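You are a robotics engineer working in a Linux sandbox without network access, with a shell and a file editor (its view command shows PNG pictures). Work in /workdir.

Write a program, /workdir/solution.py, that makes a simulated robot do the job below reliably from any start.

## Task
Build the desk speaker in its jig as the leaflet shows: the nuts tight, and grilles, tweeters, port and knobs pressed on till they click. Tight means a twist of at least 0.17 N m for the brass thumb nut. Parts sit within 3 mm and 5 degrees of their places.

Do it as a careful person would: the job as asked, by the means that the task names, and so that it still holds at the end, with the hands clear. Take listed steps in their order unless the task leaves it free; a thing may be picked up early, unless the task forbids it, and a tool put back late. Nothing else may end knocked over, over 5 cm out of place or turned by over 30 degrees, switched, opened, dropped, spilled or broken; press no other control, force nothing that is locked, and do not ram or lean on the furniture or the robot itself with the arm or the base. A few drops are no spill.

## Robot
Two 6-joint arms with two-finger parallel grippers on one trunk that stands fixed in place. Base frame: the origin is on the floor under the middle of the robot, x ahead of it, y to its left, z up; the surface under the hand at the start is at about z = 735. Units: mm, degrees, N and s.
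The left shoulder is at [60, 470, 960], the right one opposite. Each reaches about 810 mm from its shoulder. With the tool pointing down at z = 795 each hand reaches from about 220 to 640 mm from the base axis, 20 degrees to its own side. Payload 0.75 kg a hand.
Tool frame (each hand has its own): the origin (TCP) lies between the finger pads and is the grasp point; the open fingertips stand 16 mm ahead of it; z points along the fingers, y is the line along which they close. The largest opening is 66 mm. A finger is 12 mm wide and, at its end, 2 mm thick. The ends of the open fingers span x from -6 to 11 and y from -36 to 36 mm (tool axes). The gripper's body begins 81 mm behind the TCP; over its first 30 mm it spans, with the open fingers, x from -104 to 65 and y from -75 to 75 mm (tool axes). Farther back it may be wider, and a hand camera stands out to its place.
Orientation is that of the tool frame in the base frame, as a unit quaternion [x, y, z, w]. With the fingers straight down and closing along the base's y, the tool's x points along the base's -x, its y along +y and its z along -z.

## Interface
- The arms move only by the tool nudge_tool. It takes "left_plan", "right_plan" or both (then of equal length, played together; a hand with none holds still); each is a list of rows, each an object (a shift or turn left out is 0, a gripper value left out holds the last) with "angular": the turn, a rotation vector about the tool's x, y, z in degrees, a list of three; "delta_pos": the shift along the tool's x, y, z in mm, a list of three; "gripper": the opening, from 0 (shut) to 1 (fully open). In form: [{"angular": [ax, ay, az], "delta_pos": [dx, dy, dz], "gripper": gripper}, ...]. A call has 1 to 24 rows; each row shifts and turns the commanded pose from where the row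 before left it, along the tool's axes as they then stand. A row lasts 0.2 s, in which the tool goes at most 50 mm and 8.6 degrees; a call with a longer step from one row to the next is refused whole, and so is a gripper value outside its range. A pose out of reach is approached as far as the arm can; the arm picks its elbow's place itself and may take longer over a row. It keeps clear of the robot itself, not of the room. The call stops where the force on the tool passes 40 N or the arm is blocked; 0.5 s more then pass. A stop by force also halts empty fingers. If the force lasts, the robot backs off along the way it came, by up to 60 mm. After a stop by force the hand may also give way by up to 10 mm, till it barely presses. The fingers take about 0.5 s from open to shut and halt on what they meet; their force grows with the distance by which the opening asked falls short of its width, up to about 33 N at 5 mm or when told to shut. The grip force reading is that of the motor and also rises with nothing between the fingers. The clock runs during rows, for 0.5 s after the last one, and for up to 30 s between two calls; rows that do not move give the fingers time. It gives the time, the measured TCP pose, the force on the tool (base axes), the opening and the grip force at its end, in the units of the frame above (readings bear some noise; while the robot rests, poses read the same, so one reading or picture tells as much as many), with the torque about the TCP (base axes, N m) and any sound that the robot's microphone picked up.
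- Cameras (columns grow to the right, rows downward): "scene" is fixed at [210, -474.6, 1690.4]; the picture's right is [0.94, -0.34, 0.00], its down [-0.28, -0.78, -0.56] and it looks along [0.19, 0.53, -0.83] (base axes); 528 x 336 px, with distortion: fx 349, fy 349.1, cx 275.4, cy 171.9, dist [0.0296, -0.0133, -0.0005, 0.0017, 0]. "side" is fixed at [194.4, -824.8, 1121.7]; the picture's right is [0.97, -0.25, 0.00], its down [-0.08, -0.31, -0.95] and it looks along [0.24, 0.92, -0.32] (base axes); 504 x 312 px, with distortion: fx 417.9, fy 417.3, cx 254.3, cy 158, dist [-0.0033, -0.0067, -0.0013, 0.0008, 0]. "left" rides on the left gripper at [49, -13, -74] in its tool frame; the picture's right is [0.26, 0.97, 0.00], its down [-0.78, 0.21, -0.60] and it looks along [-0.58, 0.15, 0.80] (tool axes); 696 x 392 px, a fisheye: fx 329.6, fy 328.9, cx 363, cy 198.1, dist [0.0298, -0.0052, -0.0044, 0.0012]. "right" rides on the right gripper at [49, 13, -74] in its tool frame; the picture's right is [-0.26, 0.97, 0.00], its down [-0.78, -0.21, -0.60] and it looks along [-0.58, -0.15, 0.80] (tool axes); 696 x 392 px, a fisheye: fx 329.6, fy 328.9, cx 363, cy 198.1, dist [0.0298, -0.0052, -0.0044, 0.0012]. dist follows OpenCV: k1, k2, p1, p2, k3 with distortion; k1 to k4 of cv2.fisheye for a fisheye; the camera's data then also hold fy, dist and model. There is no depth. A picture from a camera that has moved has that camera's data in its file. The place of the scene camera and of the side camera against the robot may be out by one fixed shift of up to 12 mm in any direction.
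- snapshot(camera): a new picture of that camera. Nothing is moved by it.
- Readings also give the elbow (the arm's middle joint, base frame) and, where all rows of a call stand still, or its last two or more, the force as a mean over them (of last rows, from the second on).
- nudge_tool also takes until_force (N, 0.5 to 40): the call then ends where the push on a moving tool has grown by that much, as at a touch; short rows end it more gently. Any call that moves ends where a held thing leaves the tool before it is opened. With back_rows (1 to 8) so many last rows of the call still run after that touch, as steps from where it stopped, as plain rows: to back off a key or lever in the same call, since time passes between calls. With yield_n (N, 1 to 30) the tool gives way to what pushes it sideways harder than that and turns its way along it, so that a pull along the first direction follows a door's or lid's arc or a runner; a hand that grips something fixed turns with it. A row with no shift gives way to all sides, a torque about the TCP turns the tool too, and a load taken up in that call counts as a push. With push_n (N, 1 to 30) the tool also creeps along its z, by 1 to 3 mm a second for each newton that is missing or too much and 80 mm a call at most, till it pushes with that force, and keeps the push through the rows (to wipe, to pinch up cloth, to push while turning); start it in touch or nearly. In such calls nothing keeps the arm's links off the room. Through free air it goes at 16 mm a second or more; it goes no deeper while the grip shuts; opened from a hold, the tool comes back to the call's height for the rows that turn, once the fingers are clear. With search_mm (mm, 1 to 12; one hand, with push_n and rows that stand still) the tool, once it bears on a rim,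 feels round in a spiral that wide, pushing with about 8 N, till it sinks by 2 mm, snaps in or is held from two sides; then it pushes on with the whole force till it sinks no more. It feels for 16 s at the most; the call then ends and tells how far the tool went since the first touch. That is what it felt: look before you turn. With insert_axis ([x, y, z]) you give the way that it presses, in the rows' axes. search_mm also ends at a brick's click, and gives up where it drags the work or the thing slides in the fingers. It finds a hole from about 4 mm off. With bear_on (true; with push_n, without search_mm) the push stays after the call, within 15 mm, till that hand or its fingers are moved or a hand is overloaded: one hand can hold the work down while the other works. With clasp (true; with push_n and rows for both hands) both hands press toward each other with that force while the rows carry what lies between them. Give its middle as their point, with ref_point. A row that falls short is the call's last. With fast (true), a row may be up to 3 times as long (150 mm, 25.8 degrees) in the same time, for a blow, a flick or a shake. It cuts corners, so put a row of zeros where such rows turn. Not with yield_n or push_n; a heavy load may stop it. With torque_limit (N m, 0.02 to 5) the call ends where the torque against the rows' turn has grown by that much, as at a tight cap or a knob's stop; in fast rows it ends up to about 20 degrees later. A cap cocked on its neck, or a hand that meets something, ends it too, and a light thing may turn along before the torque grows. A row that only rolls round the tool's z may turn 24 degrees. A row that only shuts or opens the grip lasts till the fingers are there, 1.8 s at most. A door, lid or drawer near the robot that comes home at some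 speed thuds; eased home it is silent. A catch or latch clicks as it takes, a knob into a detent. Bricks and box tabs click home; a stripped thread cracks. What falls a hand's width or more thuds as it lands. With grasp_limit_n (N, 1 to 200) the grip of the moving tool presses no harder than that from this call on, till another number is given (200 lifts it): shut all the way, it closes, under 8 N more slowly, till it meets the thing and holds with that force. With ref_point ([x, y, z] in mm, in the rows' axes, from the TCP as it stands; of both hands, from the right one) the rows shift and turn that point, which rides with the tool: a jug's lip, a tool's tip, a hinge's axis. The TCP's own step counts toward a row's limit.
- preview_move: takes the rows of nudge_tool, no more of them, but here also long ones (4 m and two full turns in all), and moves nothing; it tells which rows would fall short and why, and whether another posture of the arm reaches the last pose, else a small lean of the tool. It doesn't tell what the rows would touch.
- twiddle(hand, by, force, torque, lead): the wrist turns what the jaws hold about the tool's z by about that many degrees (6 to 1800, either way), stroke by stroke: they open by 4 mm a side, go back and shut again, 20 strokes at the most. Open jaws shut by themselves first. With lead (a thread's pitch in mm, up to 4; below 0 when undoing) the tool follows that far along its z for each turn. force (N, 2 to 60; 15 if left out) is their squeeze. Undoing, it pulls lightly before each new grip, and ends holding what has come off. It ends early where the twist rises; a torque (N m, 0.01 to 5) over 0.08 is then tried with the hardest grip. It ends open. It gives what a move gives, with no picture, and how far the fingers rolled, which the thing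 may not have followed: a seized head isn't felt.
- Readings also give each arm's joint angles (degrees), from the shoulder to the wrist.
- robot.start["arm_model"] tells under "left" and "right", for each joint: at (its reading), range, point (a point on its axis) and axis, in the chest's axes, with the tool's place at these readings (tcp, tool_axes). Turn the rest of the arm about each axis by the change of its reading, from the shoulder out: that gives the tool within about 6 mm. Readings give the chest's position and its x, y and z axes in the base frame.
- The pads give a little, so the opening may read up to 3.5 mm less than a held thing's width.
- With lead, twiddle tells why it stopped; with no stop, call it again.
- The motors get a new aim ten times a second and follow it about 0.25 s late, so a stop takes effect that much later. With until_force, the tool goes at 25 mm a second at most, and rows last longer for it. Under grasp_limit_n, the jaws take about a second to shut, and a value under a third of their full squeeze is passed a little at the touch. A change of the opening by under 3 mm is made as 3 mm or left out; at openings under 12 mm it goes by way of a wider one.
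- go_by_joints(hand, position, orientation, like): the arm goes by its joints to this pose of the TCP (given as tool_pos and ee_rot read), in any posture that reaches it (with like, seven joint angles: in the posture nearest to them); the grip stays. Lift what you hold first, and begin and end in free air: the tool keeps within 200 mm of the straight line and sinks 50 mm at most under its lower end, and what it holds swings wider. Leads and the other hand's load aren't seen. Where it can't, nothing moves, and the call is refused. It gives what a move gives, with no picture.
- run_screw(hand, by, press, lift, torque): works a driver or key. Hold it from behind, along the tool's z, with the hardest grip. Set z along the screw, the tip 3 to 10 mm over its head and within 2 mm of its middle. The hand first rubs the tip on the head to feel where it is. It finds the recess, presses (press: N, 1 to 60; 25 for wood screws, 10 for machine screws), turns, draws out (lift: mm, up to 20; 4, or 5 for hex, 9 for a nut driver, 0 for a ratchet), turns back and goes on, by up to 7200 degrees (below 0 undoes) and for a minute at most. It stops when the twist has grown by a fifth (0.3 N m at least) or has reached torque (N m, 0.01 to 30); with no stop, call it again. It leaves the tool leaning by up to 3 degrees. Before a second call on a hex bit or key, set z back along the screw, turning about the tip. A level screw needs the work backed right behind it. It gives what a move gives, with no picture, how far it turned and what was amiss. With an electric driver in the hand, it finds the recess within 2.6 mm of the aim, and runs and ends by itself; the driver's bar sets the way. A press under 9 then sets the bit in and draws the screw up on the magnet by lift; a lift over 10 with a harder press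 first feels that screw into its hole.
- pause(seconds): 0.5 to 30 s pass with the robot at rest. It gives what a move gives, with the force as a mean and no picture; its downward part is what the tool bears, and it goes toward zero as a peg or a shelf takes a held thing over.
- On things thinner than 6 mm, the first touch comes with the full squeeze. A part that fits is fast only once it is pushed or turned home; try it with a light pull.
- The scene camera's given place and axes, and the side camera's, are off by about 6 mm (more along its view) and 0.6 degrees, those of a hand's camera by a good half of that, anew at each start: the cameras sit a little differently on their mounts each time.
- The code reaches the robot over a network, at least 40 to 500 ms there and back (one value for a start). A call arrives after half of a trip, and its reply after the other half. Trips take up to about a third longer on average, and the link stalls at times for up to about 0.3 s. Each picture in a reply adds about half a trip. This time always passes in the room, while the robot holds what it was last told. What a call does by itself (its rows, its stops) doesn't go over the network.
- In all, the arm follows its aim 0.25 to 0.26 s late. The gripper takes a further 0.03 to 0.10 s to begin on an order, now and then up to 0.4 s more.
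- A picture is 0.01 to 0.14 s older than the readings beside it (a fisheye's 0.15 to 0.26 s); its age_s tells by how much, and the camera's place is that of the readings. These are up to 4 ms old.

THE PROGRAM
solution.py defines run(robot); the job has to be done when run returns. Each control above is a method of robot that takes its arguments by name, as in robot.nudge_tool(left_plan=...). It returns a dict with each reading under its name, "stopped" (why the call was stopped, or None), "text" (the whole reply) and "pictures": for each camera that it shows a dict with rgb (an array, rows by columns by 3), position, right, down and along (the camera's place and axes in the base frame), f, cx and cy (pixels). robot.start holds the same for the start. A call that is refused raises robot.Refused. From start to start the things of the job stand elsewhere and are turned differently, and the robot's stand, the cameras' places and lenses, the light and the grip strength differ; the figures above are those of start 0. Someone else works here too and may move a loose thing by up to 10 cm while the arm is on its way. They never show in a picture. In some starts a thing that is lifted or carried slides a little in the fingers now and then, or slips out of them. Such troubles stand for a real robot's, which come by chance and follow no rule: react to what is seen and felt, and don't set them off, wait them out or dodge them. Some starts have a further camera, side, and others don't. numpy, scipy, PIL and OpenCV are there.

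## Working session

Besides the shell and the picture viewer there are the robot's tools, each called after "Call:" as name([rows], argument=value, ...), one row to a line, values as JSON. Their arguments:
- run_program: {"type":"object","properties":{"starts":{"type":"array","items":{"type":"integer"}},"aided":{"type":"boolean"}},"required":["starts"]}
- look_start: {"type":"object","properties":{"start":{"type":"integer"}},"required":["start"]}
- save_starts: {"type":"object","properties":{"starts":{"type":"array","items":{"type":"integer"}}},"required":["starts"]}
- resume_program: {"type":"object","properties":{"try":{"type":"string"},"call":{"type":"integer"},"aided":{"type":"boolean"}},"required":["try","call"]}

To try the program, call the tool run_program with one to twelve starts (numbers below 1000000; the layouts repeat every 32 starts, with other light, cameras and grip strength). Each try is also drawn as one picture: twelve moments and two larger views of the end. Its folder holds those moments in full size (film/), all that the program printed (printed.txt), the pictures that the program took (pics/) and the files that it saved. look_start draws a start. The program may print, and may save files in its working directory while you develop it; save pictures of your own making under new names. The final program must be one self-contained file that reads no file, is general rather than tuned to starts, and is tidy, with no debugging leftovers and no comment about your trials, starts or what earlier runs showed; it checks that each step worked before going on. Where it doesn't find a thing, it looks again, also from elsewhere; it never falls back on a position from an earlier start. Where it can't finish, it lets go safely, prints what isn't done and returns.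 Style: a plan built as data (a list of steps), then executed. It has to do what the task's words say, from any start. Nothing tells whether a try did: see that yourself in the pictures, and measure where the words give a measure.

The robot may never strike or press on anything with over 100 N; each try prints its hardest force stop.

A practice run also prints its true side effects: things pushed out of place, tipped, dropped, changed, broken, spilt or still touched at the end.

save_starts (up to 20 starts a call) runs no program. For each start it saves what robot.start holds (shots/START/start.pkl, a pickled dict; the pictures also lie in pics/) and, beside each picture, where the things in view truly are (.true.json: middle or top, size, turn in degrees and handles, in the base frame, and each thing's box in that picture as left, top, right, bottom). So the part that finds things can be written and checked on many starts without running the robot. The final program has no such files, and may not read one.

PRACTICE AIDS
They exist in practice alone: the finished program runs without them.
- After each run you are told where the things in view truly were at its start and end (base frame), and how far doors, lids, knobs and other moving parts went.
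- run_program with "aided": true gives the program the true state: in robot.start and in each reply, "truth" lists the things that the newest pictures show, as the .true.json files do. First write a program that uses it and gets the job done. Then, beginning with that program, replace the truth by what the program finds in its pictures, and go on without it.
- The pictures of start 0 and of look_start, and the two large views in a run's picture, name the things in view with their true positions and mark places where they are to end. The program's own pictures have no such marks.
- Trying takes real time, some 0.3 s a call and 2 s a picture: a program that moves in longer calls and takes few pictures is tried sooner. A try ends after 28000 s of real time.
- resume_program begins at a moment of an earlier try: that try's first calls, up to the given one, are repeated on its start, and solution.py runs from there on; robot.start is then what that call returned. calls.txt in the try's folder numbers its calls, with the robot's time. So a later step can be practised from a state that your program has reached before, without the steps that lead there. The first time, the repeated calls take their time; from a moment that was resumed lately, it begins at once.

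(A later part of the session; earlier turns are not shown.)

```bash
cd /workdir/tmp; cat > cs.sh <<'E'
#!/bin/bash
# cs.sh run kindregex starts...
r=$1; k=$2; shift; shift
for s in "$@"; do echo "== $s"; python ct.py ${r}_start$s | grep -E "^[0-9]+ [0-9]+s ($k)" | sed -E 's/\|[0-9]+ corner in[^|]*\|//g; s/ \[[-0-9. ]*\] (-?[0-9.]+) \[[-0-9. ]*\] (-?[0-9.]+) / y\1>\2 /; s/\|[0-9]+ far end \[[-0-9.]* [-0-9.]* ([-0-9.]*)\]\|/far\1/g; s/\|[0-9]+ swing ([0-9.]*) ([0-9]*) \[[-0-9.]* [-0-9.]* [-0-9.]* [-0-9.]* ([-0-9.]*) [-0-9.]*\]\|/sw(\1 \2 \3)/g; s/\|[0-9]+ squared \[[-0-9.]* [-0-9.]* ([-0-9.]*)[^|]*\|/SQ\1/g; s/\|[0-9]+ settle \[([-0-9.]* [-0-9.]* [-0-9.]*)[^|]*\|/se(\1)/g' | cut -c1-${W:-1100}; done
E
chmod +x cs.sh; ./cs.sh 015 divider 16 21 18 27 12 4 7 10 26 25 19 24 | sed -E 's/sight\([^)]*\)//; s/ f(6[0-9]|5[1-9])\/[0-9]+//g; s/ f([1-3]?[0-9]|-[0-9]+)\/-?[0-9]+( f-?[0-9]+\/-?[0-9]+)*( f-?[0-9]+\/-?[0-9]+)/ ..\3/g'
```

```text
== 16
60 144s divider 9.6 slide_in left 20 0 y-90.5>-0.4  shut4.8 held(0.82 0.4 0.3 2.4 0.4 0.2 0.6) L L .. f-11/-7 p9/0.1 SQ-6.9 held(0.89 2.2 -0.5 2.2 0.7 0.7 0.1) L f50/51 f50/48  dip(0.1 2.0 49.0) f44/43 f44/43 sw(0.9 75 0.7) far41.7 .. f-2/-0 |104 slide from -0.2| seat(q0.82 -0.1 -0.1 0.4 0.3 0.5 0.1)
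107 234s divider 1.2 slide_in right 8 0 y-0.3>-0.4  shut4.8 L f50/50  dip(-0.3 0.3 50.4) f46/45 f44/45 sw(0.7 62 0.3) far43.6 f40/39 .. f-2/-1 |134 slide from -0.8| seat(q0.63 -0.3 0.2 0.7 0 -0.1 -0.1)
137 295s divider 3.3 slide_in left 20 0 y-90.5>-0.4  shut4.8 held(0.96 0.1 1.0 8.0 0.8 5.1 0) L L .. f-7/-3 p9/-2.9 SQ-6.3 held(0.84 2.9 -0.8 0.7 0.5 2.4 0.4) L L .. f-6/-3 p9/-4.2 SQ-7.6 held(0.95 2.6 -0.6 2.3 0.7 0.6 0.2) L f50/52  dip(0.3 3.0 51.0) f46/50 |186 catches [0, 1]| .. f-8/-4 p9/-0.1 SQ-4.8 held(0.91 0.6 -0.1 2.5 0.6 0.8 0.4) L L .. f-9/-5 p9/-0.1 SQ-5.9 held(0.93 2.2 -0.2 2.1 0.7 0.4 0.3) L f50/52  dip(0.6 1.0 49.4) f45/50 |222 catches [0, 2]| .. f-5/-2 p9/-0.2 SQ-2.5 held(0.93 -0.2 -0.1 2.5 0.7 0.4 0.3) L L L .. f-10/-5 p9/-0.4 SQ-6.4 held(0.98 2.0 -0.4 1.9 0.6 0.7 0.1) L f50/52  dip(0.3 2.0 49.3) f45/49 |261 catches [0, 3]| .. f-6/-3 p9/-0.6 SQ-4.3 held(0.97 0.9 -0.1 2.1 0.7 0.3 0.1) L f50/50  dip(0.1 -0.3 50.4) f46/50 |282 catches [0, 4]| .. f-8/-3 p9/-0.0 SQ-4.1 held(0.97 0.7 -0.1 2.2 0.6 0 0.3) L f50/51  dip(0.4 2.3 50.3) f46/46 f44/44 
== 21
64 143s divider 9.5 slide_in left 20 0 y-90.4>-0.4  shut4.8 L f50/48 f50/50  dip(-0.7 0.1 49.6) f45/45 f44/43 sw(0.9 79 -0.8) far44.1 .. f-2/-1 |90 slide from -0.7| seat(q0.87 -0.2 0.1 0.5 0.2 0.6 0.2)
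93 200s divider 1.2 slide_in right 8 0 y-0.2>-0.4  shut4.8 L f50/50  dip(-0.9 -0.7 49.8) f45/45 f44/44 sw(0.7 84 -1.5) far46.1 f40/40 .. f-2/-0 |121 slide from -0.2| seat(q0.69 -0.3 0.2 0.8 -0.1 -0.2 0)
124 259s divider 3.2 slide_in left 20 0 y-90.4>-0.4  shut4.8 held(0.86 -0.7 0.2 2.0 0.5 -0.4 0.6) L f50/49  dip(-0.1 -0.4 49.9) f45/46 f44/40 sw(0.7 55 -2.1) far43.9 f37/40 |145 slide from 38.7| seat(q0.71 -0.1 0 0.5 0.1 0.1 0.2)
== 18
100 208s divider 10.8 slide_in left 8 0 y-90.2>-0.2  shut5.0 L f50/50  dip(-0.7 0.5 50.3) f46/46 f44/42 sw(0.7 60 -0.3) far42.1 .. f-2/-1 |125 slide from -1.0| seat(q0.63 -0.1 0.1 0.4 0.1 -0.3 0)
128 261s divider 4.2 slide_in right 24 0 y-0.2>-0.2  shut5.0 held(0.88 -2.5 -0.1 0.2 -0.6 0.6 -0.3) L L f50/49  dip(-0.4 0.2 51.6) f47/46 f44/43 sw(0.9 58 -1.0) far44.6 .. f-2/1 |157 slide from 0.8| seat(q0.87 -0.5 0.1 0.6 -0.1 -0.2 0)
161 321s divider 1.5 slide_in left 8 0 y-90.2>-0.2  shut5.0 L f50/48  dip(-0.9 0.5 48.6) f44/46 f44/44 sw(0.7 63 -0.9) far45.7 f40/40 .. f-2/-1 |188 slide from -1.2| seat(q0.58 -0.5 0.1 -0.2 0.2 -0.6 -0.1)
== 27
102 244s divider 8.0 slide_in left 40 0 y-89.6>0.3  shut5.0 L f50/52  dip(-2.1 1.0 49.5) f45/40 f44/48 |119 catches [0, 1]| .. f-3/0 p9/-0.5 SQ-0.9 L f50/51  dip(-2.7 -1.8 51.0) f47/47 f44/44 sw(0.9 77 -2.7) far48.7 f41/42 f38/42 |145 slide from 40.3| seat(q0.58 -0.4 -0.2 0.3 0.3 0.2 -0.1)
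148 343s divider 0.6 slide_in left 0 0 y-89.6>0.3  shut5.0 L f50/50  dip(-0.4 0.1 49.3) f45/44 f44/42 sw(0.7 81 -0.4) far42.4 f37/40 |168 slide from 38.2| seat(q0.95 -0.4 0.1 1.3 0.1 0.2 0.1)
== 12
80 174s divider 2.8 slide_in left 16 0 y-90.5>-0.4  shut4.7 L f50/51  dip(-0.5 0.3 50.7) f46/43 f44/41 sw(0.8 61 -0.5) far41.6 .. f-2/-2 |105 slide from -2.0| seat(q0.96 -0.3 -0.1 1.0 0.4 0.8 0)
108 226s divider 0.6 slide_in left 0 0 y-90.5>-0.4  shut5.0 L f50/49  dip(-0.7 -0.1 49.7) f45/45 f44/44 sw(0.8 82 -0.2) far44.6 f40/40 f35/40 |130 slide from 38.0| seat(q0.92 -0.7 0 0.5 0.2 0.1 -0.1)
== 4
89 189s divider 2.9 slide_in left 16 0 y-90.1>-0.0  shut4.8 held(0.95 2.0 1.2 6.2 0.8 1.6 0.2) L L .. f-10/-5 p9/-0.2 SQ-5.5 L f50/51  dip(0.3 -1.9 53.6) f49/54 |123 catches [0, 1]| .. f-6/-4 p9/-0.3 SQ-4.0 L f50/49  dip(-0.2 -0.6 49.9) f45/47 f44/39 sw(0.8 67 -0.1) far39.1 .. f-2/-2 |149 slide from -1.8| seat(q0.54 -0.1 0.1 0.3 0.2 0.2 0)
152 301s divider 0.6 slide_in left 0 0 y-90.1>-0.0  shut4.8 held(0.95 0.6 1.2 6.7 0.9 5.8 0.4) L L .. f-4/-1 p9/-5.2 SQ-6.2 held(0.97 1.2 -0.5 2.2 1.0 0.5 0.4) L L L .. f-9/-6 p9/-0.2 SQ-6.0 held(0.98 0.3 -0.5 2.2 0.9 1.0 0.3) L f50/50  dip(-1.5 -2.4 50.9) f46/50 |202 catches [0, 1]| .. f-9/-4 p9/-0.1 SQ-4.2 L f50/51  dip(-1.2 0.2 49.6) f45/46 f44/44 sw(0.8 81 -0.5) far44.7 .. f-2/-3 |232 slide from -2.8| seat(q0.59 -0.5 0 0.3 0.2 -0.4 -0.1)
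== 7
79 190s divider 0.7 slide_in left 0 0 y-90.1>-0.0  shut4.9 held(0.94 1.4 1.0 5.5 0.8 5.1 0.6) L L .. f-7/-5 p9/-0.8 SQ-5.3 L L f50/52  dip(-1.3 -2.2 53.8) f49/54 |116 catches [0, 1]| .. f-7/-5 p9/0.1 SQ-4.9 L L |136 catches [1, 1]| .. f-7/-4 p9/0.1 SQ-3.6 L |154 catches [2, 1]| .. f-7/-4 p9/0.0 SQ-3.7 L f50/48  dip(-0.5 -0.1 50.0) f45/49 |175 catches [2, 2]| .. f-3/-1 p9/-1.6 SQ-2.4 L L f50/51  dip(-0.4 0.3 50.8) f46/47 f44/46 sw(0.9 97 -3.4) far51.4 f43/45 f41/42 f37/40 |203 slide from 38.6| seat(q0.92 -0.1 -0.2 0.1 0.2 -0.6 0)
206 432s divider 0.6 slide_in left 0 0 y-90.1>-0.0  shut4.9 held(0.96 1.0 0.8 4.6 0.9 5.2 0.5) L L .. f-2/1 p9/-5.5 SQ-4.9 L f50/48  dip(-0.5 0.1 50.0) f46/45 f44/44 sw(0.9 91 -0.0) far44.1 .. f-2/-1 |247 slide from -1.1| seat(q0.88 -0.6 -0.1 0.6 0.4 -0.3 -0.1)
== 10
61 143s divider 0.7 slide_in left 0 0 y-90.2>-0.2  shut5.0 held(0.90 0.3 1.1 7.5 1.1 0.5 0.8) L L .. f-10/-7 p9/-0.3 SQ-6.8 L f50/50  dip(-0.8 -0.1 49.6) f45/44 f44/42 sw(0.8 78 -0.1) far41.7 .. f-2/-4 |103 slide from -4.2| seat(q0.59 -0.2 0.2 1.1 0.1 -0.2 -0.1)
106 224s divider 0.6 slide_in left 0 0 y-90.2>-0.2  shut4.7 held(0.92 0.2 0.9 6.2 1.2 1.0 0.2) L L .. f-10/-5 p9/0.0 SQ-5.3 L f50/49  dip(-1.1 0.6 49.8) f45/43 f44/46 sw(0.7 69 -0.9) far47.1 f42/41 .. f-2/-1 |149 slide from -1.2| seat(q0.48 0.3 -0.3 -0.1 0.1 -0.6 -0.1)
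== 26
78 178s divider 5.7 slide_in left 28 0 y-90.5>-0.4  shut4.9 L f50/50  dip(-2.4 -0.2 48.0) f44/45 sw(0.8 97 0.4) far45.0 f41/44 .. f-2/0 |104 slide from 0.2| seat(q0.75 -0.5 -0.1 0.6 0.3 -0.1 -0.1)
107 237s divider 5.4 slide_in left 20 0 y-90.5>-0.4  shut4.9 L f50/51  dip(-1.2 -0.1 48.5) f44/44 sw(0.7 87 -0.3) far44.3 f40/39 .. f-2/-0 |133 slide from -0.2| seat(q0.74 -0.1 -0.4 0.1 0.4 -0.2 0)
== 25
62 137s divider 5.7 slide_in left 28 0 y-90.2>-0.1  shut4.9 held(0.79 0.1 0.5 3.6 0.5 7.1 -0.3) L L .. f-6/-1 p9/-0.1 SQ-2.1 L f50/48  dip(-3.3 -1.4 49.1) f45/47 |96 catches [0, 1]| .. f-6/-1 p9/-0.4 SQ-2.1 held(0.86 0.2 -0.3 -4.2 0.3 3.8 -0.4) L L .. f-3/2 p9/-0.2 SQ0.7 L f50/50  dip(-2.8 -3.4 54.5) f50/54 |133 catches [0, 2]| .. f-4/0 p9/-0.6 SQ-0.8 L L .. f-1/2 p9/-0.5 SQ1.1 held(0.78 -4.8 0.9 3.9 0.8 1.3 -0.3) L held(0.86 -1.0 0.4 1.8 0.2 2.2 -0.4) L L .. f-8/-4 p9/-0.0 SQ-4.3 held(0.80 1.9 -0.1 2.4 0.9 3.0 -0.5) L L L .. f-7/-4 p9/-0.3 SQ-4.7 held(0.68 2.7 -0.6 0.1 0.9 0.7 -0.3) L f50/50  dip(-0.5 -1.1 51.9) f47/52 |204 catches [0, 3]| .. f-5/-2 p9/-0.6 SQ-3.2 held(0.70 2.4 -0.3 -0.3 0.7 0 -0.2) L f50/50  dip(-2.3 -1.1 50.1) f46/48 |225 catches [0, 4]| .. f-6/-2 p9/-0.2 SQ-3.0 .. f-4/-0 |250 TROUBLE divider it does not go in|
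250 453s divider 9.7 slide_in left 28 0 y-90.4>-0.1  shut4.9 L f50/52  dip(-3.6 -3.5 52.8) f48/52 |268 catches [0, 1]| .. f1/4 p9/-0.7 SQ2.5 held(0.77 -3.5 0.4 -1.3 0.4 -0.8 -0.4) L L f50/49  dip(-1.9 -2.2 52.3) f48/47 f44/42 sw(0.7 61 -7.6) far55.2 |292 catches [0, 2]| .. f2/4 p9/-0.4 SQ4.3 held(0.83 -5.2 0.8 1.3 0.9 -10.3 0.2) L L .. f-7/-2 p9/-0.6 SQ-2.4 held(0.71 0.6 -0.1 -0.7 0.8 -2.1 -1.1) L L L L .. f-8/-4 p9/-0.2 SQ-4.1 held(0.83 0.3 -0.3 1.0 1.1 -8.4 0.1) L L .. f-8/-3 p9/-0.4 SQ-3.4 L f50/50 f50/50  dip(-2.2 0 48.7) f44/46 f44/41 sw(0.7 72 -2.8) far45.8 f38/45 |369 slide from 43.7| seat(q0.43 0.1 0 0.5 0.2 0.3 -0.1)
372 650s divider 5.9 slide_in left 24 0 y-90.2>-0.1  shut4.9 held(0.85 0 1.0 7.4 1.0 2.5 -0.3) L L .. f-11/-6 p9/-0.2 SQ-6.9 held(0.90 2.1 0.2 6.3 1.1 3.0 -0.1) L L .. f-12/-8 p9/-0.1 SQ-8.5 held(0.84 3.7 -0.8 1.2 0.8 0.9 0.2) L f50/50  dip(0.4 1.8 51.1) f47/47 f44/47 |423 catches [0, 1]| .. f-7/-4 p9/-0.1 SQ-4.8 held(0.78 -0.2 0.6 6.4 1.0 1.6 0.6) L L .. f-11/-7 p9/0.2 SQ-7.5 held(0.93 3.7 0 5.4 1.1 3.3 -0.4) L L .. f-13/-9 p9/0.1 SQ-9.2 held(0.81 2.9 -0.8 2.5 0.8 0.2 0.7) L f50/50  dip(1.0 1.2 50.4) f46/48 f44/45 sw(0.7 64 -0.4) far45.8 f41/42 .. f6/8 |486 slide from 7.5| seat(q0.53 0.1 0 0 0.2 0 0.1)
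== 19
81 200s divider 2.8 slide_in left 16 0 y-89.9>0.1  shut5.0 held(0.95 0.1 0.5 2.1 0.8 0.5 0.5) L f50/50  dip(-1.4 0 49.5) f45/46 f44/43 sw(0.7 57 3.4) far38.2 .. f21/34 |103 slide from 31.6| seat(q0.75 -0.3 0.2 0.2 0.5 -0.3 -0.1)
106 254s divider 3.5 slide_in left 8 0 y-89.9>0.1  shut5.0 |115 SAID nudge_tool stopped in row 14 (left hand): the held thing left the tool; the commanded pose is now the measured one stopped in row 14 (left hand):| |115 LOST divider it slipped out of the fingers| |119 look for divider [549.4 140.1 848.2] False None| |122 look for divider [549.4 140.1 848.2] True [458.0 77.0 734.7]|
122 289s divider 46.0 slide_in left 0 0 y-89.7>0.1  |124 LOST divider it is not where it was| |127 look for divider [458.0 77.0 734.7] False None| |130 look for divider [458.0 77.0 734.7] False None| |133 look for divider [380.7 78.7 734.3] False None| |136 look for divider [580.7 78.7 734.3] False None| |140 look for divider [380.7 -141.3 734.3] False None| |144 look for divider [380.7 298.7 734.3] False None| |148 look for divider [580.7 -141.3 734.3] True [455.2 -6.8 734.8]|
148 346s divider 47.1 slide_in left 8 0 y-89.7>0.1  |151 LOST divider it is not where it was| |155 look for divider [455.2 -6.8 734.8] False None| |158 look for divider [455.2 -6.8 734.8] True [523.2 25.3 742.4]|
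158 372s divider 38.5 slide_in left 24 0 y3.9>0.1  |161 LOST divider it is not where it was| |164 look for divider [523.2 25.3 742.4] False None| |167 look for divider [523.2 25.3 742.4] False None| |170 look for divider [580.7 78.7 734.3] True [646.7 16.9 741.7]| |170 FAILED divider the divider is out of reach|
== 24
65 152s divider 0.7 slide_in left 0 0 y-90.4>-0.5  shut4.8 L L L .. f-12/-7 p9/-0.1 SQ-7.5 L L .. f-10/-5 p9/-0.2 SQ-5.0 held(0.93 0.4 -0.1 2.1 0.6 0.5 0.5) L f50/49  dip(-0.7 -0.1 50.0) f45/46 f44/46 sw(0.8 88 -0.0) far45.9 f41/41 f36/40 |122 slide from 38.8| seat(q0.81 -0.2 -0.2 0.8 0.2 -0.2 -0.2)
125 255s divider 2.6 slide_in left 0 0 y-90.4>-0.5  shut5.2 held(0.97 -1.0 0.7 6.5 0.5 1.0 0.7) L L .. f-10/-5 p9/-0.1 SQ-5.4 L f50/49  dip(-0.5 0.1 50.0) f45/45 f44/44 sw(0.9 81 0.2) far42.6 .. f-2/-3 |166 slide from -2.6| seat(q0.76 0 -0.1 0.5 0.3 -0.3 0)
```

```bash
cd /workdir; cp -r src src_015; ls; ls src tmp | head -100; wc -l src/*
```

```text
pics
runs
shots
solution.py
src
src_008
src_013
src_014
src_015
start0
tmp
src:
a_base.py
b_shape.py
c_view.py
d_models.py
e_kin.py
f_find.py
g_arms.py
h_bench.py
i_plan.py
j_move.py
k_hand.py
l_work.py
m_run.py

tmp:
a.png
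b.png
build.py
cs.sh
ct.py
d1.py
d2.py
d3.py
d4.py
det0.pkl
det2.pkl
dev.py
devtail.py
dims.py
e15.py
e15b.py
e15c.py
e15d.py
ed.py
f1.py
f2.py
fing.py
fits.pkl
fitsdb.py
fr.py
fr2.py
geo.py
j1.py
j2.py
j3.py
j4.py
j5.py
ke.py
kin.py
l2.py
lg.py
m0.png
m1.png
med_left.png
med_right.png
mock.py
mont.py
n1.pkl
n1.py
n2.py
n3.py
n4.py
n5.py
o1.txt
o2.txt
obl.py
obl_driver.pkl
obl_grille.pkl
obl_knob.pkl
obl_nut.pkl
obl_port.pkl
obl_tweeter.pkl
ov.py
p1.py
pad1.py
pad2.py
pad3.py
plot.py
pm.py
pm2.py
pm3.py
pnp0.py
q1.py
q2.py
q3.py
q4.py
q5.py
q6.py
q7.py
r1.py
r2.py
r3.py
r4.py
r5.py
r6.py
r7.py
rect039.png
rect044.png
s0_left.png
   102 src/a_base.py
   169 src/b_shape.py
   157 src/c_view.py
   198 src/d_models.py
   162 src/e_kin.py
    90 src/f_find.py
   264 src/g_arms.py
   194 src/h_bench.py
   171 src/i_plan.py
   204 src/j_move.py
   215 src/k_hand.py
   284 src/l_work.py
    43 src/m_run.py
  2253 total
```

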